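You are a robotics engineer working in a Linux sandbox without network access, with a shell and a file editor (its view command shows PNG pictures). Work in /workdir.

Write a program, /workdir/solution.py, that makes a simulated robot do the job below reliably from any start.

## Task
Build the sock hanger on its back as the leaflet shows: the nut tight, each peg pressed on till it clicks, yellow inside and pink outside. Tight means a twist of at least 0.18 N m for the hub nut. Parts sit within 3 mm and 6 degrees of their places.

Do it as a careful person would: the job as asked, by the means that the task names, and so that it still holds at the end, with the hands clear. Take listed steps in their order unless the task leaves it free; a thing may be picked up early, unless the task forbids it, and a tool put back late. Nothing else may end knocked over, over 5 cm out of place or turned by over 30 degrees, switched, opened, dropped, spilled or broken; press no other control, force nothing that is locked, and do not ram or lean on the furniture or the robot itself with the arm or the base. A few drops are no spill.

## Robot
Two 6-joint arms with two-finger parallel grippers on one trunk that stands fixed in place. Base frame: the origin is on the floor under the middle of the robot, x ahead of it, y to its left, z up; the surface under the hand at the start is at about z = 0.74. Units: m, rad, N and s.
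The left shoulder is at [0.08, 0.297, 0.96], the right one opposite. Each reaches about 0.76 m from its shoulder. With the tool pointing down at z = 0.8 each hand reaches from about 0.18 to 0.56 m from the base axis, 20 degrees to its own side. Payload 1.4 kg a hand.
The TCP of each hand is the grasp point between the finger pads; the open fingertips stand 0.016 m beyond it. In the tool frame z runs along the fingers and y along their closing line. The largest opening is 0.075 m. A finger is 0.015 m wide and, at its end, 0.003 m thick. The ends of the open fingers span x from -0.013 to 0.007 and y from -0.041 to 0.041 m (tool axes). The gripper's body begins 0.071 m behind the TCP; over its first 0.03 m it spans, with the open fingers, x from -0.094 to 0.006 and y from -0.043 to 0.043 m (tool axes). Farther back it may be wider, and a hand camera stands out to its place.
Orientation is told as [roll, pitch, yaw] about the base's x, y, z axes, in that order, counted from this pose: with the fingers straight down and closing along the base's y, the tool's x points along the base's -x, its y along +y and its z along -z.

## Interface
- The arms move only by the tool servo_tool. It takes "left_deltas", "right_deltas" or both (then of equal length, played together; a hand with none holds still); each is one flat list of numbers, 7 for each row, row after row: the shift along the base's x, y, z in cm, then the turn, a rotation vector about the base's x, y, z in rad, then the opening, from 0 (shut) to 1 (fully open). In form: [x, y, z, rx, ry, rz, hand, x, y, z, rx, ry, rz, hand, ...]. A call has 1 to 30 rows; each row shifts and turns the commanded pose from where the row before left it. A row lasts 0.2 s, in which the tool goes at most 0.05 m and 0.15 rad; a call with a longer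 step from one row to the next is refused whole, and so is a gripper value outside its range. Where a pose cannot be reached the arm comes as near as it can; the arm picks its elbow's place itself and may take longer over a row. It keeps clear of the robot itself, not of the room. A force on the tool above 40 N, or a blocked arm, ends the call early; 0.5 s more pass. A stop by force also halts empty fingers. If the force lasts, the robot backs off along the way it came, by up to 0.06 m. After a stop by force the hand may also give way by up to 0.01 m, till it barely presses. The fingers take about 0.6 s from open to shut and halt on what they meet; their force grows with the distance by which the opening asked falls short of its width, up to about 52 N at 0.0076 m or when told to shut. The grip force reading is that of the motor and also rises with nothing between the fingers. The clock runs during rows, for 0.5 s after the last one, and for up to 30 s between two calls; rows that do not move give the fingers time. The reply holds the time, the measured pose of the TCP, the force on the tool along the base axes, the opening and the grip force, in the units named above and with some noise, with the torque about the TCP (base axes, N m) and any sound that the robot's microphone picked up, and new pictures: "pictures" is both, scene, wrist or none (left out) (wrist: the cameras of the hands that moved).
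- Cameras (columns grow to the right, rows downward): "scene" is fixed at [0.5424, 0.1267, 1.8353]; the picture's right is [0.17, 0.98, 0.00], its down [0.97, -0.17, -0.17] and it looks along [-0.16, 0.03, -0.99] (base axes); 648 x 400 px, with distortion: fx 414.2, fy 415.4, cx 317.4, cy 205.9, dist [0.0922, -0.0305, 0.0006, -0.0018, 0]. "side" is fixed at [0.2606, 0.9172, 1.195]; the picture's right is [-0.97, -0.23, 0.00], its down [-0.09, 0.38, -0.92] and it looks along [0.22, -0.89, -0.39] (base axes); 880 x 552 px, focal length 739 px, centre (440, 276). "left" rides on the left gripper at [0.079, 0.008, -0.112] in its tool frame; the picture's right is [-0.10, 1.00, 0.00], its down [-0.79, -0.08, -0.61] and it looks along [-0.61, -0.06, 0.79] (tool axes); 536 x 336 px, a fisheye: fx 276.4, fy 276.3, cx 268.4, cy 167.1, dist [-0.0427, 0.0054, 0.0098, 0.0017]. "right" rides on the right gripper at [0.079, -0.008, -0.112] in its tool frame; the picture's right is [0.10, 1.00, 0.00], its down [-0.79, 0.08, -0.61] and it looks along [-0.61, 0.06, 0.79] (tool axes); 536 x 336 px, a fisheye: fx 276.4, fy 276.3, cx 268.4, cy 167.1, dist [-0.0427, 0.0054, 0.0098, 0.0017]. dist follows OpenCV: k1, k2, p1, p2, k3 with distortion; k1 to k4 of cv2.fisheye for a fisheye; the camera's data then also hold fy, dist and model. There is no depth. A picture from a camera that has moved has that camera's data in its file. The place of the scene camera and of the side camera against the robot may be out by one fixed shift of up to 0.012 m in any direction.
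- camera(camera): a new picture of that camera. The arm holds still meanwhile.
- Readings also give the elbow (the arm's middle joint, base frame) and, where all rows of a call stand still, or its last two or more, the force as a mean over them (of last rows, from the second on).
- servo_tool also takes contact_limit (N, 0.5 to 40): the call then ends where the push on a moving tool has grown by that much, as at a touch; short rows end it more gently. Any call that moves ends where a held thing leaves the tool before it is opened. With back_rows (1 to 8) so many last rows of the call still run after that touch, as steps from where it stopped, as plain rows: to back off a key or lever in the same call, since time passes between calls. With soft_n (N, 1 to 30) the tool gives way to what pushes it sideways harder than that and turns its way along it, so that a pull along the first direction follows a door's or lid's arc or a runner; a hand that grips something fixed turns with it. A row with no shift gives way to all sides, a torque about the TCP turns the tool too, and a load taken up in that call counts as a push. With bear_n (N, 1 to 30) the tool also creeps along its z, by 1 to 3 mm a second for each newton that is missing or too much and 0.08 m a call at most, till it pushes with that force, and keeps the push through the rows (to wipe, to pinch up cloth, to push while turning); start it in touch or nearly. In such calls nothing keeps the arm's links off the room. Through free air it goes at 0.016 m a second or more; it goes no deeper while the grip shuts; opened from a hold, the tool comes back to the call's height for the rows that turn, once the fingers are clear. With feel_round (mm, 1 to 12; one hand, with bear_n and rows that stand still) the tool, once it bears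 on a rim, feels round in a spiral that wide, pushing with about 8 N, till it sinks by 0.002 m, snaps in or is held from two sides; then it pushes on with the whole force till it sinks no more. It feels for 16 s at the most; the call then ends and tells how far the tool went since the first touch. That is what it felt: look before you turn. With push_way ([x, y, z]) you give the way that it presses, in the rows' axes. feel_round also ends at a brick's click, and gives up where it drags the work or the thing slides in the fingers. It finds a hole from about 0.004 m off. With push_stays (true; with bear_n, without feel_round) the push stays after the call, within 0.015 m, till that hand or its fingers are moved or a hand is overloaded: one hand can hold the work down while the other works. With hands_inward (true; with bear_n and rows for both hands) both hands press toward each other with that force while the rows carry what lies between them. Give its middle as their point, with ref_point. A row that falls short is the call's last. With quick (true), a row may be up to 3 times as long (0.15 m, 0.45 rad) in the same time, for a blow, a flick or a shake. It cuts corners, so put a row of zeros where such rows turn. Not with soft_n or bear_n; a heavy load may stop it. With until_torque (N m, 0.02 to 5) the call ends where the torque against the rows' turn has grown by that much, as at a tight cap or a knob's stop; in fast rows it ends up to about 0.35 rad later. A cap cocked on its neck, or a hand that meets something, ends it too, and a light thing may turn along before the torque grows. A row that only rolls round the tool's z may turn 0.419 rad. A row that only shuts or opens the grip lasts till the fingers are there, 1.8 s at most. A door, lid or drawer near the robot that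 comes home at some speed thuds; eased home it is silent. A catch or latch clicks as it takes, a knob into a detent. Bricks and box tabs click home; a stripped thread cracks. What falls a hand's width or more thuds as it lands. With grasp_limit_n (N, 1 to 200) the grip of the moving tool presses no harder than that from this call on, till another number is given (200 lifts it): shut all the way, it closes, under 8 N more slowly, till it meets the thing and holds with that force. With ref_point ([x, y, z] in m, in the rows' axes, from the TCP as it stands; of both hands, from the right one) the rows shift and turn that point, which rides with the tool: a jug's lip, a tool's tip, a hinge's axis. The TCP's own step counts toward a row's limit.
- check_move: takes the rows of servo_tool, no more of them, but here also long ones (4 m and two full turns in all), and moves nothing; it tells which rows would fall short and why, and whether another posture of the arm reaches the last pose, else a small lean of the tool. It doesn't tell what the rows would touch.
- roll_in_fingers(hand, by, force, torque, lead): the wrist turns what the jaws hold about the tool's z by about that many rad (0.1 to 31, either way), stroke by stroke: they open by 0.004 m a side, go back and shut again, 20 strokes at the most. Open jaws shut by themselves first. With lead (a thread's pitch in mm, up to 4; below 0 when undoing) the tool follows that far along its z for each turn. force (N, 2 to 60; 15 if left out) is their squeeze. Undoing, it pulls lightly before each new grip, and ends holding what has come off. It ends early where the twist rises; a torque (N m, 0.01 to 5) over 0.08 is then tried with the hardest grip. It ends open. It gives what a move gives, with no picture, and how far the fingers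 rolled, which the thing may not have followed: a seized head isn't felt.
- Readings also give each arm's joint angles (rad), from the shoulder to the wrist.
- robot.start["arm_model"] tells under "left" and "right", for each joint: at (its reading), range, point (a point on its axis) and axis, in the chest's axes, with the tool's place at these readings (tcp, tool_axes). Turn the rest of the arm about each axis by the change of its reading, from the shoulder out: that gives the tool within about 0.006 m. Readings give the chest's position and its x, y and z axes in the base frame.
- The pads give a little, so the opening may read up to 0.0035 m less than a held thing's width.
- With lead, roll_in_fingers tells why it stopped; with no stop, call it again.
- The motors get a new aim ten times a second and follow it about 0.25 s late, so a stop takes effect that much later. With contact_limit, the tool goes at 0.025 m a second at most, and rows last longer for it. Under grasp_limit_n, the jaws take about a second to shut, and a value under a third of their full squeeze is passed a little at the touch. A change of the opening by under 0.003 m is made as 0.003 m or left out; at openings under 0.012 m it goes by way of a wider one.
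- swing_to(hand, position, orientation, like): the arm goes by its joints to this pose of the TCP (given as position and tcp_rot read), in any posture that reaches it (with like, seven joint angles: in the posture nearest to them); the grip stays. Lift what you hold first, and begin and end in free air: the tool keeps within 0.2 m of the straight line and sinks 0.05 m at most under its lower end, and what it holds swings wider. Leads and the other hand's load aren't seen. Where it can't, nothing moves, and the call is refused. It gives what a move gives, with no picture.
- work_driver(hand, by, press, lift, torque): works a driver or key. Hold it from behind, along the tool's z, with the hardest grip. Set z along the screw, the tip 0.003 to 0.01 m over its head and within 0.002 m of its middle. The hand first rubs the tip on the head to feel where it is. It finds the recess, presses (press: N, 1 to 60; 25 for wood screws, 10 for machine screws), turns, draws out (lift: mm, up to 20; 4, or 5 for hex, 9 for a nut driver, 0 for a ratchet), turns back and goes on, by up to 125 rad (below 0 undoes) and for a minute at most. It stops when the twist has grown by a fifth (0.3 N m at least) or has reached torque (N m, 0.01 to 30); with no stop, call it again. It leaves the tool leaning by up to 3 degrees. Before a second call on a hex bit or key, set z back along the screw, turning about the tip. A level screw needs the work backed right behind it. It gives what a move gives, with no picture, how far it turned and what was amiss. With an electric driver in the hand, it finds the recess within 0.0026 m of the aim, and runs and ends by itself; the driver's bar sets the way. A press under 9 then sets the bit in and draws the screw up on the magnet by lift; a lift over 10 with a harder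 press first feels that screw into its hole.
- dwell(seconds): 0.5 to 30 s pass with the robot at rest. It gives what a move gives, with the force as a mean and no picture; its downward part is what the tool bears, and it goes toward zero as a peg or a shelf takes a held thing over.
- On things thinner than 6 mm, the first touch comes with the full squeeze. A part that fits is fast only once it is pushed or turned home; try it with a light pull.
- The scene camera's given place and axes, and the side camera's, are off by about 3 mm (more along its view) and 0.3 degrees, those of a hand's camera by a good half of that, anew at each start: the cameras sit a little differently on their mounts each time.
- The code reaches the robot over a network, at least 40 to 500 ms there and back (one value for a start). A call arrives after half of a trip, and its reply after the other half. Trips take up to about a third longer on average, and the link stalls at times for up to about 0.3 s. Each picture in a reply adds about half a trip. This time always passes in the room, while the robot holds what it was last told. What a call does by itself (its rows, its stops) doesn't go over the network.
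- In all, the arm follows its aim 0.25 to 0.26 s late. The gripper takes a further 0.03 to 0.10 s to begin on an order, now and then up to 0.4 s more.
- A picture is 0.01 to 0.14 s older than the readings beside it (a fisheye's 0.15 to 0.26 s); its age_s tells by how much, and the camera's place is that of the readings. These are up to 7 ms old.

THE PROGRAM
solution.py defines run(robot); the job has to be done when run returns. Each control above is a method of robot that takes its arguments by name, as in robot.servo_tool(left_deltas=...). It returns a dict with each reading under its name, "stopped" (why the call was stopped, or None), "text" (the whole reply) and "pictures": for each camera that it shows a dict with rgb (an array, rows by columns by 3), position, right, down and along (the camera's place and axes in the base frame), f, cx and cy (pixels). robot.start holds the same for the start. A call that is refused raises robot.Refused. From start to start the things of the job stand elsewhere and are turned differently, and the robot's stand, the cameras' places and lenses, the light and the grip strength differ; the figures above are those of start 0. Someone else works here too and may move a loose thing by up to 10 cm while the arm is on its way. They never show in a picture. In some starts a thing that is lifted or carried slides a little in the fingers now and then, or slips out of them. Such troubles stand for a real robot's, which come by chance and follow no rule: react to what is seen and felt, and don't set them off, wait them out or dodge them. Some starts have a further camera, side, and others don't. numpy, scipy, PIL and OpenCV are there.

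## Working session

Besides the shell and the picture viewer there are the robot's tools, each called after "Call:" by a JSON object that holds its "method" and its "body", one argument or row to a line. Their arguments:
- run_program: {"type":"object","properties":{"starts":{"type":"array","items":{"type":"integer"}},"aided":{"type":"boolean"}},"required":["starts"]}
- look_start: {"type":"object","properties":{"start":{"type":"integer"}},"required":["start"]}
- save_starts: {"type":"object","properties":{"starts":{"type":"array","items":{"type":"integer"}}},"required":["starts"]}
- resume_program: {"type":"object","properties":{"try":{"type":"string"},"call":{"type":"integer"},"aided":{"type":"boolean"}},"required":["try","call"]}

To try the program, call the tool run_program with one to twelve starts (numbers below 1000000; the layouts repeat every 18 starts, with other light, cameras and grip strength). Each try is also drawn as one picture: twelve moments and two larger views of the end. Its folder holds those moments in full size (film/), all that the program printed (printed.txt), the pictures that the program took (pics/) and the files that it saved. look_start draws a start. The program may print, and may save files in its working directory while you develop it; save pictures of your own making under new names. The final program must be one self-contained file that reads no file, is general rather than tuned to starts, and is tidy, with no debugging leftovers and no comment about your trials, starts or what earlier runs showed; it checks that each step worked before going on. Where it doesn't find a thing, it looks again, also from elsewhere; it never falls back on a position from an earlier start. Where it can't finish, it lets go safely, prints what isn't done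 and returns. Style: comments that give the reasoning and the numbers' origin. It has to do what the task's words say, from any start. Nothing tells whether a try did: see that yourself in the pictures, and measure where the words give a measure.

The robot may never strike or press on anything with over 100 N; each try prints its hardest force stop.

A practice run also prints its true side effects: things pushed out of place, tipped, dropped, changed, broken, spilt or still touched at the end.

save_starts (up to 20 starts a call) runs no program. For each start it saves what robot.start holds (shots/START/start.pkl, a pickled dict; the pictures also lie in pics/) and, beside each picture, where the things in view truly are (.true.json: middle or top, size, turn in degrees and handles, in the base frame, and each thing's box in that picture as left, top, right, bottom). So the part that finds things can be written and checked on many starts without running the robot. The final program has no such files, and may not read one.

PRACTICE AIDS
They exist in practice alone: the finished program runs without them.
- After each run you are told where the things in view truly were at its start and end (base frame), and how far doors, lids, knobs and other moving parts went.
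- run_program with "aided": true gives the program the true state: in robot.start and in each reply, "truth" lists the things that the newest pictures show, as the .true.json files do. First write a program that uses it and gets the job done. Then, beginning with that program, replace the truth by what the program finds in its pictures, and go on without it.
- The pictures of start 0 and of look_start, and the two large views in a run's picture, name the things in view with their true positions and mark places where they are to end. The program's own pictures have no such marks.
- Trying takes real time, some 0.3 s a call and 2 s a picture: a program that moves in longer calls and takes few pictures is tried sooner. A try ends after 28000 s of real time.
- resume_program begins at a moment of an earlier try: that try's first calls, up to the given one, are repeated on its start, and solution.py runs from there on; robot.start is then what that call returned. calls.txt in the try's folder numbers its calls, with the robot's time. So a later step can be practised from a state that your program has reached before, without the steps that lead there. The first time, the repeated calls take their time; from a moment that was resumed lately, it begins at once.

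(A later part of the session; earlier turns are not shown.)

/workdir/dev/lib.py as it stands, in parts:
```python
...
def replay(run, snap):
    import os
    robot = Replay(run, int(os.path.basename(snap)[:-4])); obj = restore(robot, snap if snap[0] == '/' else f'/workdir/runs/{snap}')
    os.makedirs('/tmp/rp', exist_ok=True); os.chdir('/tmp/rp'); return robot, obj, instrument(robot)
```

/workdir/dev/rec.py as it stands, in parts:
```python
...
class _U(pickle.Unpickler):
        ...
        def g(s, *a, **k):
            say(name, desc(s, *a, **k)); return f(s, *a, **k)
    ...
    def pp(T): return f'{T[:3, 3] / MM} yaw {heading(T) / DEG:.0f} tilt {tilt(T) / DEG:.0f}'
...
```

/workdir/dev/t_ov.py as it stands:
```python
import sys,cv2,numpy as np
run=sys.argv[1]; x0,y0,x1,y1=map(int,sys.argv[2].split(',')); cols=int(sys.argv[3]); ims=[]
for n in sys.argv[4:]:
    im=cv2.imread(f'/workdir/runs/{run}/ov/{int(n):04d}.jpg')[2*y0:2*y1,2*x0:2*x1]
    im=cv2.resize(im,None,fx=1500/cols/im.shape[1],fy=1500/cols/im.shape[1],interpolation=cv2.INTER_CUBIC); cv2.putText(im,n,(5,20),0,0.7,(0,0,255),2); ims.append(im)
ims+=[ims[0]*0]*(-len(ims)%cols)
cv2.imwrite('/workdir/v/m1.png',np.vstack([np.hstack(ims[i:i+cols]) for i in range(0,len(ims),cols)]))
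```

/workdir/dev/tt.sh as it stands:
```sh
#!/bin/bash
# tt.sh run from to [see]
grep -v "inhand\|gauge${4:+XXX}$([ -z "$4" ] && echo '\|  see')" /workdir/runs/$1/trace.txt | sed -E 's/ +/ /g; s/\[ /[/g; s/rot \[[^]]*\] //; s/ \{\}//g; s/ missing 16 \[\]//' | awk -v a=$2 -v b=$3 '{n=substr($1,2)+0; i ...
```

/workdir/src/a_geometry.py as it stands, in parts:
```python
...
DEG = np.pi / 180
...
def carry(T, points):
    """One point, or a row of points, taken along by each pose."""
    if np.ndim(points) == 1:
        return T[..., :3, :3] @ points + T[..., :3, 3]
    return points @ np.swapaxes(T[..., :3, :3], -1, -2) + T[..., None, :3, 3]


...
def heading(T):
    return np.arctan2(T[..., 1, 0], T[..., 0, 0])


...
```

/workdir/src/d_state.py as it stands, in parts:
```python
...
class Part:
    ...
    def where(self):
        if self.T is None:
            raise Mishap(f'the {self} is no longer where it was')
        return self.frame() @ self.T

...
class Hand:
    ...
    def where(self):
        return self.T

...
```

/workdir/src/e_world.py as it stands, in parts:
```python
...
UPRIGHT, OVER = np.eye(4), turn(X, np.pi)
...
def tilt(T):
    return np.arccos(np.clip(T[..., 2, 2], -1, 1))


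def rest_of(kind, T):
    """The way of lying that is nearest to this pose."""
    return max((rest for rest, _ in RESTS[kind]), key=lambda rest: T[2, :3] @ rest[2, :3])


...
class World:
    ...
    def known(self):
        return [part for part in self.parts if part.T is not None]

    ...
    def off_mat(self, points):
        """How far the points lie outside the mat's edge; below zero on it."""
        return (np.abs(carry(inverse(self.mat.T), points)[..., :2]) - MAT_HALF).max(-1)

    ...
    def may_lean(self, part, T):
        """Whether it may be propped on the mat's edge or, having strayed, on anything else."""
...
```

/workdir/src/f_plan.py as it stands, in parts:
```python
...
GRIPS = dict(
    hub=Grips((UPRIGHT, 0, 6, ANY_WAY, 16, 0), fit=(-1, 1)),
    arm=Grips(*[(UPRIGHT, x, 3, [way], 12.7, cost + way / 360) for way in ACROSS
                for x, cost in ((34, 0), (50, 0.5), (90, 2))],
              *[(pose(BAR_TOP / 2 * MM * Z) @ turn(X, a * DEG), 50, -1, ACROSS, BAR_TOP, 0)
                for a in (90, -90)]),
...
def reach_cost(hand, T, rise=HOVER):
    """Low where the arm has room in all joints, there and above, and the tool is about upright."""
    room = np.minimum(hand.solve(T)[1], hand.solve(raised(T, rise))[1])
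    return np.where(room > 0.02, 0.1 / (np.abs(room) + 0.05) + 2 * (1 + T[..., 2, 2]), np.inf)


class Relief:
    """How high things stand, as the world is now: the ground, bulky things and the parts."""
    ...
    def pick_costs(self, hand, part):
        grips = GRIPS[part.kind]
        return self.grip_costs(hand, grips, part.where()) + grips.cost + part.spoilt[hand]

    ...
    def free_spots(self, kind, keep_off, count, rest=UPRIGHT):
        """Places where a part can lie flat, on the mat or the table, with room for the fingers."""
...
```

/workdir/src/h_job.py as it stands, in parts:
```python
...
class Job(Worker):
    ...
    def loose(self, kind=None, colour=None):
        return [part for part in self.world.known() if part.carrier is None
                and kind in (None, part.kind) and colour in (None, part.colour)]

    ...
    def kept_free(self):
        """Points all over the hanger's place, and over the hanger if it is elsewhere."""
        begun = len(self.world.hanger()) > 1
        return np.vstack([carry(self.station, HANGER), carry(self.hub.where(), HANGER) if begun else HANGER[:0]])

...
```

```bash
cd /workdir; sed -n 271,520p src/h_job.py
```

```text
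            stops = relief.free_spots(part.kind, self.kept_free(), 70, rest_of(part.kind, part.T))
            onward = [relief.grip_costs(hand, grips, stops) + grips.cost
                      + (relief.grip_costs(hand, grips, spots) + costs[:, None]).min(0, initial=np.inf)
                      for hand in self.hands]
            plan = Plan(relief, part, stops, np.min(onward, (0, 2)))
        if not np.isfinite(plan.cost):
            part.clearest = 0  # it may lie otherwise than it seems
            raise Mishap(f'the {part} is out of reach')
        if self.take(plan):
            self.put_down(plan.target)

    def fetch(self, part, target):
        """One move toward having the part in a hand that can take it to the target.

        Returns the plan once it is held; before that the way is cleared, or the part is laid
        down where it can be taken in a better grip.
        """
        blocking = self.in_the_way(part, target)
        moving = blocking[0] if blocking else part
        self.inspect(moving)
        if moving.T is None or self.world.missing():
            return None
        if blocking:
            return self.move_aside(moving)
        plan = Plan(Relief(self.world, part), part, target @ SPINS[part.kind],
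                    grip_costs=GRIPS[part.kind].unfit)
        # How high a leaning part lies isn't known well enough to bring its hole over a pin.
        if plan.cost >= DETOUR or self.world.may_lean(part, part.T):
            return self.move_aside(part, target)
        return plan if self.take(plan) else None

    def place_hub(self):
        if len(self.world.hanger()) > 1:
            return True
        if self.station is None:
            self.choose_station()
            self.world.pins = np.array([peg.T[:3, 3] for peg in self.loose('peg')])
        miss = twist_between(self.hub.where(), self.station, self.hub.middle())
        if np.linalg.norm(miss[:2]) < 6 * MM and abs(miss[5]) < 3 * DEG:
            return True
        if self.fetch(self.hub, self.station):
            self.put_down(self.station)
        return False

    def free_seats(self, kind, colour):
        """Each free place for such a part, as (carrier, pose on it)."""
        parts = self.world.known()
        seats = ([(arm, ON_ARM[colour]) for arm in parts if arm.kind == 'arm'] if kind == 'peg'
                 else [(self.hub, T) for T in ON_HUB[kind]])
        return [(carrier, T) for carrier, T in seats if not any(
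            part.carrier is carrier and np.allclose(part.seat[:3, 3], T[:3, 3]) for part in parts)]

    def share_out(self, kind, colour):
        """Pairs the loose parts with the free seats at the least cost: (cost, part, carrier, seat)."""
        parts, seats, relief = self.loose(kind, colour), self.free_seats(kind, colour), Relief(self.world)
        picks = np.array([[own.pick_costs(hand, part) for hand in self.hands]
                          for part, own in ((part, Relief(self.world, part)) for part in parts)])
        mounts = np.array([[relief.mount_costs(hand, kind, carrier.where() @ seat)
                            for hand in self.hands] for carrier, seat in seats])
        table = np.minimum((picks[:, None] + mounts).min((2, 3)),
                           DETOUR * np.where(np.isfinite(mounts).any((1, 2)), 1, 2))
        return [(table[i, j], parts[i], *seats[j]) for i, j in zip(*linear_sum_assignment(table))]

    def turn_hanger(self, colour):
        """Turns the hanger by its nut if that brings studs into reach. Returns whether it does."""
        here, stations, costs = self.hub.T, self.station @ QUARTERS, []
        for self.hub.T in (*stations, here):
            costs.append(sum(pair[0] for pair in self.share_out('peg', colour)))
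        gains, nut = costs[-1] - np.array(costs[:-1]), self.mounted('nut')[0]
        plan = Plan(Relief(self.world, nut), nut, stations @ nut.T, np.where(gains > 2, -gains, np.inf))
        if np.isfinite(plan.cost) and self.take(plan):
            self.put_down(plan.target)
        return np.isfinite(plan.cost)

    def mount_next(self, kind, colour):
        """One move toward having all such parts on, the easiest first. Returns whether they are."""
        if not self.free_seats(kind, colour):
            return True
        cost, part, carrier, seat = min(self.share_out(kind, colour), key=lambda pair: (
            len(self.in_the_way(pair[1], pair[2].where() @ pair[3])), pair[0]))
        if kind == 'peg' and cost >= DETOUR and self.turn_hanger(colour):
            return False
        plan = self.fetch(part, carrier.where() @ seat)
        if plan:
            self.mount(part, carrier, seat @ SPINS[kind][plan.index])
        return False

    def mount(self, part, carrier, seat):
        hand, mounting = part.carrier, Mounting(self, part, carrier, seat)
        mounting.engage()
        if part.kind == 'nut':  # a first turn makes the thread catch before the nut is let go
            hand.play(hand.steps_round(part.middle(), -0.8), 1, bear_n=10, push_way=[0, 0, -1])
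            self.tight = False
        elif part.kind != 'peg':
            mounting.press(mounting.TOUCH)
        part.seat = seat
        part.put(raised(seat, Screwing.TRAVEL * (part.kind == 'nut')), self.SEATED, carrier)
        self.let_go(hand)
        self.confirm(part, self.look_back(hand))

    def confirm(self, part, fits):
        """Makes sure that a part shows in its place, in that picture or else from another side."""
        for yaw in (0.6, -0.6, 0, None):
            if part in fits and fits[part].good:
                return
            if yaw is not None:
                self.world.jolt(3, 3)
                fits = self.look_at(part.middle(), 0.25, yaw=yaw)
        self.world.forget(part)
        raise Mishap(f'the {part} has not stayed on')

    def swings(self):
        """For each arm, the angle by which it stands off the middle of its slot."""
        return {arm: heading(inverse(arm.seat) @ arm.T) for arm in self.mounted('arm')}

    def straighten(self, arm):
        """Closes the fingers round an arm's proper place, but so loosely that they only swing it."""
        grips, relief = FAR_GRIPS, Relief(self.world, arm)
        costs = np.array([relief.grip_costs(hand, grips, arm.where()) + grips.cost
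                          for hand in self.hands])
        if not np.isfinite(costs.min()):
            return
        k, number = np.unravel_index(costs.argmin(), costs.shape)
        hand, grip = self.hands[k], grips.T[number]
        self.open_wide(hand)
        self.go(hand, self.above(arm.where() @ grip, 0.03))
        self.look(hand)
        # The fingers stop 1 mm short on each side, so they aim that much past the place.
        past = pose(MM * np.sign(self.LEAD - self.swings()[arm]) * Y)
        T = self.hub.where() @ arm.seat @ turn(Z, self.LEAD) @ past @ grip
        self.set_fingers(hand, grips.width[number] + 0.028)
        self.settle(hand, raised(T, 0.018), 2 * MM)
        self.settle(hand, T, 1.2 * MM)
        self.set_fingers(hand, grips.width[number] + 2 * MM)
        self.let_go(hand)
        arm.T = arm.T @ turn(Z, (self.LEAD - self.swings()[arm]) / 2)  # it may not have followed
        arm.loosen(spread(0, [0, 0, 2.5]), arm.T[:3, 3])
        self.world.jolt(1.5, 1.5)
        self.look_back(hand)

    def tighten(self):
        """One go at having the nut tight with the arms straight. Returns whether it is."""
        if self.tight:
            return True
        nut = self.mounted('nut')[0]
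        screwing = Screwing(self, nut)
        screwing.run_down()
        self.look_at(self.hub.middle(), 0.3)
        if nut.T[2, 3] > nut.seat[2, 3] + 2.5 * MM:
            screwing.ease()
            raise Mishap('the nut is stuck above its seat')
        crooked = np.abs(list(self.swings().values())).max() > self.CROOKED
        self.tight = not crooked or self.corrections == 2
        if not self.tight:
            self.corrections += 1
            screwing.ease()
            for arm, swing in self.swings().items():
                if abs(swing - self.LEAD) > 1.7 * DEG:
                    self.straighten(arm)
        return False

    def look_over(self):
        """Makes sure that all pegs are still on; the other parts are clamped by the nut."""
        fits = self.look_at(self.hub.middle(), 0.3)
        for peg in self.mounted('peg'):
            self.confirm(peg, fits)
        return True

    def retire(self):
        """Frees the hand that is at work, putting down what it holds, and draws it up."""
        hand = self.active
        if hand is None:
            return
        part, rise = self.held(hand), np.clip(0.89 - hand.T[2, 3], 0, 0.04)
        if part is None and hand.opening == 0:
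            return self.let_go(hand, rise)
        self.settle(hand, raised(hand.T, rise), 0.01)
        if part is None:
            return
        relief, target = Relief(self.world), self.plan.origin
        if part is self.plan.part:  # the hanger goes back where it was
            spots = relief.free_spots(part.kind, self.kept_free(), 200, rest_of(part.kind, target))
            costs = relief.grip_costs(hand, GRIPS[part.kind], spots)[:, self.plan.number]
            costs += 4 * np.linalg.norm(carry(spots, part.solid.middle) - part.middle(), axis=1)
            if np.isfinite(costs).any():
                target = spots[costs.argmin()]
        self.put_down(target)

    def build(self):
        """Always works on the leaflet's first unfinished step. Returns the steps left undone."""
        steps = [('lay the hub on the mat', self.place_hub),
                 ('put in the four arms', lambda: self.mount_next('arm', 'white')),
                 ('put in the hook', lambda: self.mount_next('hook', 'teal')),
                 ('put on the clamp disc', lambda: self.mount_next('disc', 'white')),
                 ('put on the nut', lambda: self.mount_next('nut', 'red')),
                 ('tighten the nut', self.tighten),
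                 ('press on the yellow pegs', lambda: self.mount_next('peg', 'yellow')),
                 ('press on the pink pegs', lambda: self.mount_next('peg', 'pink')),
                 ('look the hanger over', self.look_over)]
        done, progress, patience, upset = 0, 0, self.PATIENCE, False
        while done < len(steps) and patience > 0:
            try:
                if upset:
                    self.retire()
                    if len(self.world.hanger()) > 1:
                        self.look_at(self.hub.middle(), 0.3)
                upset = False
                if not self.world.surveyed:
                    self.survey()
                self.find_missing()
                for done, (_, step) in enumerate(steps):
                    if not step():
                        break
                else:
                    done = len(steps)
            except (Mishap, self.robot.Refused) as mishap:
                print(f'Trying again, since {mishap}.')
                upset, patience = True, patience - 1
                if self.plan:
                    self.plan.spoil()
            patience -= 1
            if len(self.world.hanger()) > progress:
                progress, patience = len(self.world.hanger()), self.PATIENCE
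        return [name for name, _ in steps[done:]]

    def leave(self):
        """Lets go of everything and takes the hands clear."""
        for action in (self.retire, self.park):
            try:
                action()
            except (Mishap, self.robot.Refused) as mishap:
                print(f'While leaving, {mishap}.')


def run(robot):
    job = Job(robot)
    try:
        undone = job.build()
    finally:
        job.leave()
    print('Not done: ' + '; '.join(undone) + '.' if undone else 'The sock hanger is built.')
```

```bash
cd /workdir/dev; cat lib.py rec.py main3.py chaos.py t_calls.py; ls ../runs | tail -30
```

```text
import glob, pickle, json, sys, time
for _f in sorted(glob.glob('/workdir/src/[a-z]_*.py')): exec(compile(open(_f).read(), _f, 'exec'))
exec(compile(open('/workdir/dev/rec.py').read(), 'rec.py', 'exec'))
def unpack(r):
    r = dict(r); r['pictures'] = {k: dict(v, rgb=cv2.imdecode(np.frombuffer(v['rgb'], np.uint8), 1)) for k, v in r['pictures'].items()}; return r
def load_log(run): return pickle.load(open(f'/workdir/runs/{run}/log.pkl', 'rb'))
class Fake:
    def __init__(s, start): s.start = start
def truth_of(st):
    T = {}
    for s in (st % 18, st % 18 + 18):
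        for f in glob.glob(f'/workdir/shots/{s}/pics/*.true.json'):
            for t in json.load(open(f))['things']: T[(t['name'], tuple(np.round(t['centre'], 2)))] = t
    return list(T.values())
def kind_of(t):
    n = t['name']; kind = [k for k in ('nut', 'peg', 'arm', 'hub', 'hook', 'disc') if k in n][0]
    return kind, dict(nut='red', arm='white', disc='white', hub='teal', hook='teal').get(kind) or n.split()[0]
def pose_of(t):
    kind = kind_of(t)[0]; R = turn(Z, (t['yaw'] + (90 if kind == 'hub' else 0)) * DEG)
    return pose([*t['centre'][:2], t['foot_top_z'][0]]) @ R @ pose(-SOLIDS[kind].middle * [1, 1, 0])
def sheet(ims, cols, out='/workdir/v/m1.png'):
    ims = list(ims) + [ims[0] * 0] * (-len(ims) % cols)
    cv2.imwrite(out, np.vstack([np.hstack(ims[i:i + cols]) for i in range(0, len(ims), cols)])[..., ::-1])
class Replay(Rec):
    """Plays back a log; calls must come in the same order (moves may be dropped or added)."""
    def __init__(s, run, at):
        s.all = load_log(run); s.base0 = int(open(f'/workdir/runs/{run}/trace.txt').read(12).split()[0][1:]) if s.all[0][2]['t'] > 0 else 0
        s.k = at - s.base0; s.start = s.last = unpack(s.all[s.k][2]); s.Refused = KeyError
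    def n(s): return s.k + s.base0
    def __getattr__(s, name):
        def call(**kw):
            if s.k + 1 >= len(s.all): raise Stop('log over')
            if kw.get('pictures') or name == 'camera':
                while not s.all[s.k + 1][2]['pictures']: s.k += 1
            elif s.all[s.k + 1][2]['pictures']: return dict(s.last, pictures={})
            s.k += 1; r = unpack(s.all[s.k][2]); s.last = r if 't' in r else s.last
            return r
        return call
def replay(run, snap):
    import os
    robot = Replay(run, int(os.path.basename(snap)[:-4])); obj = restore(robot, snap if snap[0] == '/' else f'/workdir/runs/{snap}')
    os.makedirs('/tmp/rp', exist_ok=True); os.chdir('/tmp/rp'); return robot, obj, instrument(robot)

import pickle, time, traceback, os
np.set_printoptions(precision=2, suppress=True, linewidth=170)
class Stop(Exception): pass
class Rec:
    """Dev: records all calls."""
    def __init__(s, robot):
        s.robot, s.start, s.Refused, s.log, s.base = robot, robot.start, robot.Refused, [], 0
        s.log.append(('start', {}, s.pack(robot.start))); s.last = robot.start
    def pack(s, r):
        r = dict(r); r['pictures'] = {k: dict(v, rgb=cv2.imencode('.png', v['rgb'])[1].tobytes()) for k, v in r.get('pictures', {}).items()}
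        return r
    def __getattr__(s, name):
        def call(**kw):
            r = getattr(s.robot, name)(**kw); s.log.append((name, kw, s.pack(r))); s.last = r if 't' in r else s.last; return r
        return call
    def n(s): return s.base + len(s.log) - 1
    def save(s): pickle.dump(s.log, open('log.pkl', 'wb'))
class _P(pickle.Pickler):
    def persistent_id(s, o):
        if isinstance(o, Rec): return ('robot',)
        if isinstance(o, Solid): return ('solid', [k for k, v in SOLIDS.items() if v is o][0])
        if isinstance(o, type) and globals().get(o.__name__) is o and o.__module__ == Rec.__module__: return ('class', o.__name__)
class _U(pickle.Unpickler):
    def persistent_load(s, p): return s.robot if p[0] == 'robot' else SOLIDS[p[1]] if p[0] == 'solid' else globals()[p[1]]
def snapshot(robot, obj):
    os.makedirs('snap', exist_ok=True)
    with open(f'snap/{robot.n()}.pkl', 'wb') as f: _P(f).dump((robot.last['t'], obj))
def restore(robot, path):
    u = _U(open(path, 'rb')); u.robot = robot; t, obj = u.load()
    if robot is not None:
        robot.base = int(os.path.basename(path)[:-4])
        if abs(t - robot.start['t']) > 0.01: print('SNAPSHOT TIME', t, robot.start['t'])
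    return obj
def overlay(w, view, hand, scale=2, parts=None):
    im = cv2.resize((255 * (view.rgb / 255) ** 0.8).astype(np.uint8), None, fx=scale, fy=scale, interpolation=cv2.INTER_CUBIC)
    for p in parts or w.known():
        e = Edges(view, p.solid, p.where(), w.blockers(view, hand, p.where(), p))
        for px, ol in zip(e.pixels, e.outline):
            cv2.circle(im, tuple(int(v) for v in ((px + 0.5) * scale - 0.5) * 16), 8, (255, 0, 0) if ol else (255, 120, 0), -1, cv2.LINE_AA, 4)
    return im
def instrument(robot):
    os.makedirs('ov', exist_ok=True)
    trace = open('trace.txt', 'w', buffering=1)
    def say(*a): print(f'[{robot.n()} t{robot.last["t"]:.0f}]', *a, file=trace)
    see = World.see
    def see2(w, view, hand):
        t0 = time.time(); fits = see(w, view, hand)
        cv2.imwrite(f'ov/{robot.n():04d}.jpg', overlay(w, view, hand)[..., ::-1])
        say('  see', hand.name, f'{time.time() - t0:.1f}s', ' '.join(f'{p.colour[0]}{p.kind}{"*" if p.carrier is hand else ""}:{f.seen:.1f}/{f.support:.2f}' for p, f in fits.items() if f.seen > 0), 'missing', len(w.known()), w.missing()[:3])
        return fits
    World.see = see2
    def wrapm(cls, name, desc):
        f = getattr(cls, name)
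        def g(s, *a, **k):
            say(name, desc(s, *a, **k)); return f(s, *a, **k)
        setattr(cls, name, g)
    def pp(T): return f'{T[:3, 3] / MM} yaw {heading(T) / DEG:.0f} tilt {tilt(T) / DEG:.0f}'
    wrapm(Worker, 'take', lambda s, p: f'{p.part} {p.hand.name} cost {p.cost:.1f} at {pp(p.part.where())} lean {180 - tilt(p.grip) / DEG:.0f} w {p.width / MM:.0f} to {pp(p.target)}')
    wrapm(Worker, 'put_down', lambda s, T: f'{s.plan.part} {pp(T)}')
    wrapm(Worker, 'look_at', lambda s, spot, d, *a, **k: f'{spot} {d}')
    def truth(p):
        ts = robot.last.get('truth', []); ts = ts['things'] if isinstance(ts, dict) else ts
        c = [t for t in ts if p.kind == [k for k in ('nut', 'peg', 'arm', 'hub', 'hook', 'disc') if k in t['name']][0]]
        t = min(c, key=lambda t: np.linalg.norm(t['centre'] - p.middle()), default=None)
        return t if t and np.linalg.norm(t['centre'] - p.middle()) < 0.04 else None
    def err(p):
        t = truth(p)
        if t is None: return None
        dy = wrap((t['yaw'] + (90 if p.kind == 'hub' else 0)) * DEG - heading(p.where()))
        if p.kind == 'peg': dy = wrap(2 * dy) / 2
        return np.r_[(t['centre'] - p.middle()) / MM, 0 if p.kind in ('disc', 'nut') else dy / DEG, t['tilt'] - tilt(p.where()) / DEG]
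    ctx = {}
    def rel():
        part, carrier, seat = ctx['m']; d = inverse(carrier.where() @ seat) @ part.where()
        return f'{d[:3, 3] / MM} rot {rotvec(d[:3, :3]) / DEG}'
    init = Mounting.__init__
    def init2(s, job, *a): ctx['m'] = a; init(s, job, *a)
    Mounting.__init__ = init2
    lal = Worker.look_at_load
    def lal2(s, part):
        try: return lal(s, part)
        finally:
            if part.T is not None:
                a, b = err(part), err(ctx['m'][1]) if 'm' in ctx and ctx['m'][0] is part else None
                say('    inhand', part.T[:3, 3] / MM, 'err', a, 'carrier err', b, 'REL', None if a is None or b is None else (ctx['m'][1].where() @ ctx['m'][2])[:3, :3].T @ (a - b)[:3])
    Worker.look_at_load = lal2
    press = Mounting.press
    def press2(s, force, *a, **o):
        ctx['m'] = s.part, s.carrier, s.seat; before = rel().split('rot')[0]
        t0 = robot.last['t']; press(s, force, *a, **o); r = robot.last
        say('PRESS', s.part.kind, force, before, '->', rel(), f'depth {s.depth() / MM:.1f} f {s.hand.force[2]:.1f}', extra(r))
    Mounting.press = press2
    rop = Mounting.rest_on_pin
    def rop2(s):
        a = s.part.T[:3, 3] / MM; rop(s); say('   gauge', s.part.T[:3, 3] / MM - a, f'left {s.depth() / MM:.1f}')
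    Mounting.rest_on_pin = rop2
    regain = World._regain
    def regain2(w, view, hand):
        a = w.hub.T; regain(w, view, hand)
        if a is not w.hub.T: say('REGAIN', pp(a), '->', pp(w.hub.T))
    World._regain = regain2
    say.err, say.pp, say.rel, say.ctx = err, pp, rel, ctx
    return say
def extra(r): return {k[-22:]: (r[k][20:110] if k == 'stopped' else r[k]) for k in r if not k.startswith(('left_', 'right_', 'chest', 'text', 'pic', 'truth')) and k != 't' and r[k] is not None and 'allow a turn' not in k}

import glob
def find_snapshot(t):
    if t <= 0: return None
    for d in sorted(glob.glob('/workdir/runs/*/snap'))[::-1]:
        try: times = {l.split()[0]: float(l.split()[1]) for l in open(d[:-4] + 'calls.txt')}
        except OSError: continue
        for f in os.listdir(d):
            if abs(times.get(f[:-4], -9) - t) < 0.051: print('from', d[14:-5], f); return d + '/' + f
    print('NO SNAPSHOT'); raise SystemExit
_run = run
def run(robot):
    robot = Rec(robot); say = instrument(robot)
    path = find_snapshot(robot.start['t']); job = path and restore(robot, path)
    fm = Job.find_missing
    def fm2(s):
        snapshot(robot, s); return fm(s)
    Job.find_missing = fm2
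    mi = Mishap.__init__
    Mishap.__init__ = lambda s, *a: (say('MISHAP', *a), mi(s, *a))[1]
    st = Screwing.stroke
    def st2(s, undo=False):
        r = st(s, undo); say('stroke', s.hand.name, f'{s.angle:.1f} lean {180 - tilt(s.grip) / DEG:.0f}', undo, r, f'z {(s.nut.T - s.nut.seat)[2, 3] / MM:.1f}', say.err(s.nut), [round(heading(inverse(p.seat) @ p.T) / DEG, 1).item() for p in s.job.world.hanger() if p.kind in ("arm", "hook")]); return r
    Screwing.stroke = st2
    sn = Job.straighten
    def sn2(s, bar):
        a = heading(inverse(bar.seat) @ bar.T) / DEG; sn(s, bar); say(f'straighten {bar} {a:.1f} -> {heading(inverse(bar.seat) @ bar.T) / DEG:.1f}')
    Job.straighten = sn2
    try:
        if job:
            job.__dict__.update({k: v for k, v in Job(robot).__dict__.items() if k not in job.__dict__}); PREP(job)
            undone = job.build(); job.leave(); print(undone)
        else: _run(robot)
    except Exception: print(traceback.format_exc()[-600:])
    finally: robot.save()
def PREP(job): pass

# Dev: lets parts fall on purpose and falsifies beliefs, to practise the recovery.
CHAOS = dict(p=0.2, most=4, shift=0.1, hanger=0.06)
def PREP(job):
    w = job.world
    if not hasattr(w, 'pins'):
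        w.pins = np.array([p.T[:3, 3] for p in job.loose('peg')])
        for p in w.parts + [w.mat]: p.strayed = False; p.inspections = 0; p.spoilt.clear()
_move = Worker.move
_chaos = dict(rng=None, n=0, last=None)
def _rng(s):
    _chaos['rng'] = _chaos['rng'] or np.random.default_rng(int(abs(sum(s.robot.start['left_position'])) * 1e4))
    return _chaos['rng']
def _move2(s, hand, steps, rest=0, **options):
    part, c, rng = s.held(hand), _chaos, _rng(s)
    if part and len(steps) > 5 and c['n'] < CHAOS['most'] and c['last'] is not s.plan:
        c['last'] = s.plan
        if rng.random() < CHAOS['p'] and not getattr(part, 'fell', 0):
            k = rng.integers(0, min(26, len(steps) - 2)); c['n'] += 1; part.fell = 1
            rows = np.c_[steps[:, :3] * 100, steps[:, 3:], np.zeros(len(steps))]
            rows[k:k + 3, 6] = (hand.width + 0.016) / 0.075
            hand.read(s.robot.servo_tool(**{hand.name + '_deltas': rows[:k + 4].ravel().tolist()}))
            print('DROP', s.robot.n(), part, hand.T[:3, 3]); steps = steps[k + 4:]
    return _move(s, hand, steps, rest, **options)
Worker.move = _move2
def _shift(s, part):
    rng = _rng(s); d = rng.uniform(0.02, 0.1); a = rng.uniform(0, 7); m = part.middle()
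    part.T = pose(m + [d * np.cos(a), d * np.sin(a), 0]) @ turn(Z, rng.uniform(-0.4, 0.4)) @ pose(-m) @ part.T
    print('SHIFT', s.robot.n(), part, round(d, 3))
_fetch = Job.fetch
def _fetch2(s, part, target):
    if part.kind != 'peg' and _rng(s).random() < CHAOS['shift']:
        s.inspect(part)
        if part.T is not None: _shift(s, part)
    return _fetch(s, part, target)
Job.fetch = _fetch2
_mount = Job.mount
def _mount2(s, *a):
    if _rng(s).random() < CHAOS['hanger']: _shift(s, s.hub)
    return _mount(s, *a)
Job.mount = _mount2
"""t_calls.py run from to"""
import pickle, sys, numpy as np
np.set_printoptions(precision=1, suppress=True, linewidth=170)
run, a, b = sys.argv[1], int(sys.argv[2]), int(sys.argv[3]); log = pickle.load(open(f'/workdir/runs/{run}/log.pkl', 'rb'))
base = int(open(f'/workdir/runs/{run}/trace.txt').read(12).split()[0][1:]) if log[0][2]['t'] > 0 else 0
for k in range(a, b + 1):
    n, kw, r = log[k - base]; h = 'left' if 'left_deltas' in kw else 'right'
    if n != 'servo_tool': continue
    d = np.reshape(kw[h + '_deltas'], (-1, 7))
    print(k, h[0], d[:, :3].sum(0) * 10, d[-1, 6].round(2), np.array(r[h + '_position']) * 1e3, r[h + '_wrist_force'], r[h + '_width'], kw.get('bear_n', ''), r.get('heard', ''), (r['stopped'] or '')[:60])
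020_start0
021_start0
022_start0
023_start0
024_start0
025_start0
025_start1
025_start3
025_start6
026_start1
027_start4
028_start0
028_start10
028_start11
028_start12
028_start13
028_start15
028_start2
028_start4
028_start5
028_start7
028_start8
028_start9
029_start0
030_start12
030_start13
030_start14
030_start17
030_start4
030_start9
```

```bash
cd /workdir/dev; bash tt.sh 030_start13 14 75 | cut -c1-200; python t_calls.py 030_start13 14 40
```

```text
[14 t41] look_at [0.46 -0.43 0.75] 0.31
[16 t46] look_at [0.46 -0.2 0.75] 0.31
[18 t51] look_at [0.25 -0.2 0.75] 0.31
[20 t58] look_at [0.37 -0.16 0.77] 0.21
[22 t64] take teal hub right cost 0.3 at [371.56 -161.73 746.99] yaw -18 tilt 0 lean 9 w 16 to [341.74 -83.36 747. ] yaw 90 tilt 0
[33 t81] MISHAP the fingers have come down on something
[34 t82] take teal hub right cost 0.3 at [371.87 -162.3 746.97] yaw -18 tilt 0 lean 0 w 16 to [341.74 -83.36 747. ] yaw 90 tilt 0
[47 t97] MISHAP the fingers have come down on something
[48 t99] take teal hub right cost 0.3 at [371.9 -162.01 746.96] yaw -18 tilt 0 lean 0 w 16 to [341.74 -83.36 747. ] yaw 90 tilt 0
[60 t113] MISHAP the fingers have come down on something
[61 t115] take teal hub right cost 0.3 at [371.62 -161.82 746.96] yaw -18 tilt 0 lean 9 w 16 to [341.74 -83.36 747. ] yaw 90 tilt 0
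[72 t130] MISHAP the fingers have come down on something
[73 t131] take teal hub right cost 0.4 at [371.65 -161.47 746.98] yaw -18 tilt 0 lean 17 w 16 to [341.74 -83.36 747. ] yaw 90 tilt 0
14 r [0. 0. 0.] 1.0 [ 239.7 -399.6  926.7] [2.2, -1.2, -0.1] 0.0751   
15 r [176.6 -15.2 -19.4] 1.0 [ 415.9 -410.5  909.5] [-4.0, 0.8, -0.8] 0.0751   
16 r [0. 0. 0.] 1.0 [ 416.  -410.5  909.6] [-2.3, 0.4, -0.8] 0.0751   
17 r [  7.5 177.4   5.1] 1.0 [ 426.4 -235.2  912. ] [-2.3, 0.3, -2.9] 0.0751   
18 r [0. 0. 0.] 1.0 [ 426.4 -235.1  912. ] [0.4, 0.8, -0.7] 0.0751   
19 r [-205.1   31.4   10.3] 1.0 [ 221.4 -202.5  922.9] [2.7, 0.5, 1.4] 0.0751   
20 r [0. 0. 0.] 1.0 [ 221.3 -202.4  922.9] [1.9, 0.8, 0.7] 0.0751   
21 r [162.5  40.8 -73. ] 1.0 [ 381.5 -163.8  849.8] [-4.1, -1.7, 0.0] 0.0751   
22 r [0. 0. 0.] 1.0 [ 381.5 -163.8  849.9] [-2.3, -1.0, -0.5] 0.0751   
23 r [ -3.2   1.6 -36.2] 1.0 [ 379.3 -160.8  815.3] [-0.2, 0.8, 0.8] 0.0751   
24 r [0. 0. 0.] 1.0 [ 378.8 -161.2  814.8] [0.0, 0.3, 0.2] 0.0751   
25 r [0. 0. 0.] 0.4 [ 378.9 -161.7  814.1] [-1.0, 0.7, 0.5] 0.03   
26 r [ -0.6  -1.8 -31.7] 0.4 [ 378.5 -163.   783.7] [0.0, 0.2, 1.5] 0.03   
27 r [-0.1 -0.3 -0.8] 0.4 [ 378.8 -162.7  782.3] [1.5, 0.4, 0.1] 0.03   
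28 r [0. 0. 0.] 0.4 [ 378.8 -162.7  782.3] [1.0, 0.8, -0.7] 0.03   
29 r [ -0.1   0.1 -18. ] 0.4 [ 378.8 -163.3  765.8] [-0.1, 0.0, 3.4] 0.03   
30 r [-0.   0.4 -0.9] 0.4 [ 378.8 -163.6  765.5] [0.9, -0.4, 6.7] 0.03   
31 r [-0.   0.6 -0.7] 0.4 [ 378.6 -163.2  765.3] [-0.3, 0.6, 8.2] 0.03   
32 r [ 0.1  0.4 -0.6] 0.4 [ 378.5 -162.4  765.6] [-1.7, -1.3, 7.3] 0.03   
33 r [ 0.1 -0.1 -0.8] 0.4 [ 378.6 -162.7  765.5] [1.6, -0.1, 10.0] 0.03   
34 r [ 0.3  0.1 39.7] 0.4 [ 379.8 -162.6  799.1] [0.1, 0.1, -1.8] 0.03   
35 r [0.1 0.  9.9] 0.4 [ 379.7 -162.6  809.6] [0.7, -0.4, -1.6] 0.03   
36 r [0. 0. 0.] 1.0 [ 379.7 -163.1  810.1] [0.8, -0.3, -1.0] 0.0745   
37 r [0.7 0.3 5.4] 1.0 [ 380.7 -163.2  816.3] [-2.8, -0.4, 0.4] 0.0745   
38 r [0. 0. 0.] 1.0 [ 380.8 -163.2  816.3] [-2.6, -0.4, 0.6] 0.0745   
39 r [0. 0. 0.] 0.4 [ 380.2 -163.1  815.6] [-2.6, -1.5, -0.4] 0.0297   
40 r [ -0.7   0.4 -31.7] 0.4 [ 380.4 -162.4  785. ] [0.5, -0.3, 0.1] 0.0297   
```

```bash
cd /workdir/dev; bash tt.sh 030_start4 185 260 | cut -c1-200 | head -60; python t_calls.py 030_start4 195 204
```

```text
[185 t369] take white arm left cost 3.1 at [315.02 239.16 746.24] yaw -80 tilt 90 lean 90 w 16 to [391.63 -61.03 756.18] yaw 4 tilt 30
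[187 t377] MISHAP the white arm is out of reach
[188 t382] look_at [0.49 0.1 0.77] 0.3
[190 t386] look_at [0.35 0.16 0.75] 0.21
[192 t389] take white arm left cost 4.5 at [360.42 221.89 746.3 ] yaw -85 tilt 89 lean 90 w 16 to [351.99 -29.24 746.35] yaw -86 tilt 90
[202 t405] MISHAP the fingers have come down on something
[203 t406] look_at [0.49 0.1 0.77] 0.3
[206 t412] take white arm left cost 5.9 at [360.36 221.33 745.5 ] yaw -85 tilt 90 lean 90 w 16 to [351.94 -29.25 746.35] yaw -86 tilt 90
[212 t424] MISHAP the fingers have come down on something
[213 t426] look_at [0.49 0.1 0.77] 0.3
[216 t431] MISHAP the white arm is out of reach
[216 t431] look_at [0.49 0.1 0.77] 0.3
[218 t434] look_at [0.35 0.16 0.75] 0.21
[220 t438] take white arm left cost 6.6 at [360.15 221.93 746.1 ] yaw -85 tilt 89 lean 90 w 16 to [351.9 -29.29 746.35] yaw -86 tilt 90
[229 t452] MISHAP the fingers have come down on something
195 l [0. 0. 0.] 0.4 [355.6 177.4 813.1] [1.1, 0.3, -0.3] 0.0305   
196 l [  1.1   1.9 -33.7] 0.4 [358.1 178.7 781.3] [-1.1, 0.1, 0.3] 0.0305   
197 l [-0.9  0.3 -1.1] 0.4 [356.6 178.3 779.7] [0.4, -0.2, 0.7] 0.0305   
198 l [0. 0. 0.] 0.4 [356.6 178.3 779.7] [0.0, -0.1, 1.3] 0.0305   
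199 l [  0.    0.5 -18.6] 0.4 [358.2 180.  762.3] [-1.7, 0.3, 3.8] 0.0305   
200 l [-1.  -0.7 -0.6] 0.4 [357.3 178.6 762.4] [-1.4, 1.1, 5.4] 0.0305   
201 l [-0.5  0.1 -0.7] 0.4 [357.2 178.7 762.3] [-0.2, 0.6, 8.0] 0.0305   
202 l [-0.4  0.  -0.6] 0.4 [357.2 178.7 762.1] [-0.6, 2.0, 11.4] 0.0302   
203 l [ 0.1  0.2 40. ] 0.4 [355.3 179.5 797.3] [3.1, -0.4, -1.3] 0.0305   
204 l [0. 0. 0.] 1.0 [355.3 179.7 797.4] [0.2, 0.6, -1.9] 0.075   
```

```bash
cd /workdir/dev; ls ../runs/030_start4/snap | sort -n | tr '\n' ' '; bash tt.sh 030_start4 100 190 | cut -c1-200 | head -60; cat ../runs/030_start4/printed.txt | head -40
```

```text
20.pkl 24.pkl 38.pkl 58.pkl 87.pkl 89.pkl 109.pkl 136.pkl 160.pkl 163.pkl 168.pkl 173.pkl 178.pkl 183.pkl 187.pkl 190.pkl 206.pkl 216.pkl 218.pkl [107 t226] MISHAP the white arm slipped out
[109 t228] look_at [0.45 0.06 0.75] 0.27
[112 t233] take white arm left cost 1.8 at [427.95 49.26 746.99] yaw -108 tilt 0 lean 9 w 13 to [476.65 120.07 746.98] yaw 134 tilt 0
[125 t262] MISHAP the teal hub is no longer where it was
[130 t269] put_down white arm [340.43 -103.33 740. ] yaw 90 tilt 0
[136 t281] look_at [0.5 0. 0.75] 0.27
[138 t286] take white arm left cost 2.0 at [342.95 -104.04 739.99] yaw 90 tilt 0 lean 9 w 13 to [476.05 119.58 746.99] yaw 134 tilt 0
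[155 t314] PRESS arm 6 [-0.33 -0.3 12.57] -> [-0.09 -0.01 -1.64] depth 11.2 f 4.1
[156 t316] PRESS arm 6 [-0.09 -0.01 -1.64] -> [-0.05 -0.15 -1.84] depth 10.9 f 7.9
[160 t321] MISHAP the white arm is out of reach
[161 t324] look_at [0.49 0.1 0.77] 0.3
[163 t327] look_at [0.36 0.16 0.75] 0.21
[165 t330] MISHAP the white arm is out of reach
[166 t333] look_at [0.49 0.1 0.77] 0.3
[168 t336] look_at [0.36 0.16 0.75] 0.21
[170 t340] MISHAP the white arm is out of reach
[171 t343] look_at [0.49 0.1 0.77] 0.3
[173 t346] look_at [0.35 0.16 0.75] 0.21
[175 t350] MISHAP the white arm is out of reach
[176 t354] look_at [0.49 0.1 0.77] 0.3
[178 t356] look_at [0.35 0.16 0.75] 0.21
[180 t360] MISHAP the white arm is out of reach
[181 t363] look_at [0.49 0.1 0.77] 0.3
[183 t366] look_at [0.35 0.16 0.75] 0.21
[185 t369] take white arm left cost 3.1 at [315.02 239.16 746.24] yaw -80 tilt 90 lean 90 w 16 to [391.63 -61.03 756.18] yaw 4 tilt 30
[187 t377] MISHAP the white arm is out of reach
[188 t382] look_at [0.49 0.1 0.77] 0.3
[190 t386] look_at [0.35 0.16 0.75] 0.21
Trying again, since the teal hub slipped out.
SHIFT 71 teal hub 0.037
Trying again, since the hanger is not clearly seen.
SHIFT 87 teal hub 0.071
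DROP 106 white arm [0.45 0.06 0.84]
Trying again, since the white arm slipped out.
SHIFT 123 teal hub 0.097
Trying again, since the teal hub is no longer where it was.
Trying again, since the white arm is out of reach.
Trying again, since the white arm is out of reach.
Trying again, since the white arm is out of reach.
Trying again, since the white arm is out of reach.
Trying again, since the white arm is out of reach.
SHIFT 185 white arm 0.044
Trying again, since the white arm is out of reach.
Trying again, since the fingers have come down on something.
Trying again, since the fingers have come down on something.
Trying again, since the white arm is out of reach.
Trying again, since the fingers have come down on something.
Not done: put in the four arms; put in the hook; put on the clamp disc; put on the nut; tighten the nut; press on the yellow pegs; press on the pink pegs; look the hanger over.
```

```bash
cd /workdir/dev; python t_ov.py 030_start4 0,0,1072,672 2 191 194 198 219 2>&1 | tail -3; ls ../runs/030_start4/ov | tr '\n' ' '
```

```text
    im=cv2.imread(f'/workdir/runs/{run}/ov/{int(n):04d}.jpg')[2*y0:2*y1,2*x0:2*x1]
       ~~~~~~~~~~~~~~~~~~~~~~~~~~~~~~~~~~~~~~~~~~~~~~~~~~~~~~^^^^^^^^^^^^^^^^^^^^^
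TypeError: 'NoneType' object is not subscriptable
0005.jpg 0007.jpg 0009.jpg 0011.jpg 0014.jpg 0016.jpg 0018.jpg 0020.jpg 0022.jpg 0024.jpg 0026.jpg 0031.jpg 0041.jpg 0043.jpg 0047.jpg 0058.jpg 0060.jpg 0062.jpg 0064.jpg 0068.jpg 0073.jpg 0079.jpg 0087.jpg 0089.jpg 0091.jpg 0093.jpg 0095.jpg 0099.jpg 0102.jpg 0112.jpg 0115.jpg 0118.jpg 0125.jpg 0136.jpg 0138.jpg 0140.jpg 0144.jpg 0149.jpg 0152.jpg 0160.jpg 0163.jpg 0165.jpg 0168.jpg 0170.jpg 0173.jpg 0175.jpg 0178.jpg 0180.jpg 0183.jpg 0185.jpg 0187.jpg 0190.jpg 0192.jpg 0194.jpg 0198.jpg 0206.jpg 0208.jpg 0211.jpg 0216.jpg 0218.jpg 0220.jpg 0222.jpg 0226.jpg 
```

```bash
cd /workdir/dev; python t_ov.py 030_start4 0,0,536,336 2 192 194 198 220 2>&1 | tail -3
cat > z.py <<'E'
from lib import *
robot, job, say = replay('030_start4', '030_start4/snap/168.pkl')
w = job.world
for p in w.known(): print(p, say.pp(p.where()), p.carrier, p.strayed, dict((h.name, np.max(v)) for h, v in p.spoilt.items()))
part = [p for p in job.loose('arm') if tilt(p.T) > 1][0]
print('mat', w.mat.T[:3,3], heading(w.mat.T)/DEG, 'off', w.off_mat(carry(part.T, part.solid.points)).min(), w.may_lean(part, part.T))
relief = Relief(w, part); g = GRIPS['arm']
for h in job.hands:
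    c = relief.pick_costs(h, part); r = reach_cost(h, part.where() @ g.T)
    print(h.name, [(k, round(r[k],1), round(c[k],1)) for k in np.flatnonzero(np.isfinite(r))])
for rest in (UPRIGHT, rest_of('arm', part.T)):
    s = relief.free_spots('arm', job.kept_free(), 70, rest); print(len(s))
E
python z.py
```

```text
teal hub [494.72 100.39 746.98] yaw -0 tilt 0 None True {'left': np.float64(0.0), 'right': np.float64(0.7)}
white arm [475.53 119.37 746.94] yaw 135 tilt 0 teal hub False {'left': np.float64(2.0999999999999996), 'right': np.float64(0.7)}
white arm [360.9  222.   746.31] yaw -85 tilt 90 None False {'left': np.float64(0.0), 'right': np.float64(0.0)}
white arm [ 388.65 -210.29  747.03] yaw 10 tilt 0 None False {'left': np.float64(0.0), 'right': np.float64(0.0)}
white arm [ 486.02 -145.59  746.99] yaw -1 tilt 0 None False {'left': np.float64(0.0), 'right': np.float64(0.0)}
teal hook [ 604.1  -199.86  746.97] yaw -89 tilt 0 None False {}
white disc [683.4  292.45 744.85] yaw 1 tilt 3 None False {}
red nut [460.36 408.83 748.33] yaw -0 tilt 37 None False {}
yellow peg [469.28 286.16 747.06] yaw 88 tilt 1 None False {}
yellow peg [529.57 346.64 747.02] yaw 90 tilt 1 None False {}
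yellow peg [ 470.52 -285.5   747.01] yaw 95 tilt 0 None False {}
yellow peg [ 531.68 -346.32  747.  ] yaw 94 tilt 0 None False {}
pink peg [469.1  346.38 747.02] yaw 89 tilt 0 None False {}
pink peg [529.85 286.25 747.06] yaw 88 tilt 1 None False {}
pink peg [ 470.87 -346.3   747.  ] yaw 97 tilt 0 None False {}
pink peg [ 529.77 -285.22  747.02] yaw 91 tilt 0 None False {}
mat [ 0.51 -0.    0.75] 0.03901894603986172 off 0.0002357674829831513 True
left [(np.int64(41), np.float64(2.9), np.float64(inf)), (np.int64(104), np.float64(0.9), np.float64(inf)), (np.int64(106), np.float64(0.7), np.float64(inf)), (np.int64(108), np.float64(0.5), np.float64(inf)), (np.int64(110), np.float64(0.3), np.float64(inf)), (np.int64(112), np.float64(0.2), np.float64(inf)), (np.int64(114), np.float64(0.1), np.float64(inf)), (np.int64(116), np.float64(0.1), np.float64(inf)), (np.int64(117), np.float64(0.7), np.float64(inf)), (np.int64(118), np.float64(0.2), np.float64(inf)), (np.int64(119), np.float64(0.5), np.float64(inf)), (np.int64(120), np.float64(0.3), np.float64(inf)), (np.int64(121), np.float64(0.4), np.float64(inf)), (np.int64(122), np.float64(0.4), np.float64(inf)), (np.int64(123), np.float64(0.5), np.float64(inf)), (np.int64(124), np.float64(0.7), np.float64(inf)), (np.int64(125), np.float64(0.6), np.float64(inf)), (np.int64(126), np.float64(1.2), np.float64(inf)), (np.int64(127), np.float64(0.7), np.float64(inf)), (np.int64(129), np.float64(0.9), np.float64(inf))]
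right [(np.int64(5), np.float64(2.5), np.float64(inf)), (np.int64(6), np.float64(2.5), np.float64(inf)), (np.int64(7), np.float64(3.0), np.float64(inf)), (np.int64(18), np.float64(2.5), np.float64(inf)), (np.int64(19), np.float64(2.7), np.float64(inf)), (np.int64(30), np.float64(3.3), np.float64(inf)), (np.int64(31), np.float64(2.9), np.float64(inf)), (np.int64(41), np.float64(3.1), np.float64(inf)), (np.int64(42), np.float64(2.5), np.float64(inf)), (np.int64(43), np.float64(2.3), np.float64(inf)), (np.int64(44), np.float64(2.2), np.float64(inf)), (np.int64(45), np.float64(2.4), np.float64(inf)), (np.int64(55), np.float64(2.8), np.float64(inf)), (np.int64(56), np.float64(2.4), np.float64(inf)), (np.int64(57), np.float64(2.3), np.float64(inf)), (np.int64(58), np.float64(2.3), np.float64(inf)), (np.int64(59), np.float64(3.2), np.float64(inf)), (np.int64(69), np.float64(3.2), np.float64(inf)), (np.int64(70), np.float64(2.5), np.float64(inf)), (np.int64(71), np.float64(2.3), np.float64(inf)), (np.int64(72), np.float64(2.5), np.float64(inf)), (np.int64(105), np.float64(0.9), np.float64(inf)), (np.int64(107), np.float64(0.6), np.float64(inf)), (np.int64(109), np.float64(0.5), np.float64(inf)), (np.int64(111), np.float64(0.8), np.float64(inf))]
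70
70
```

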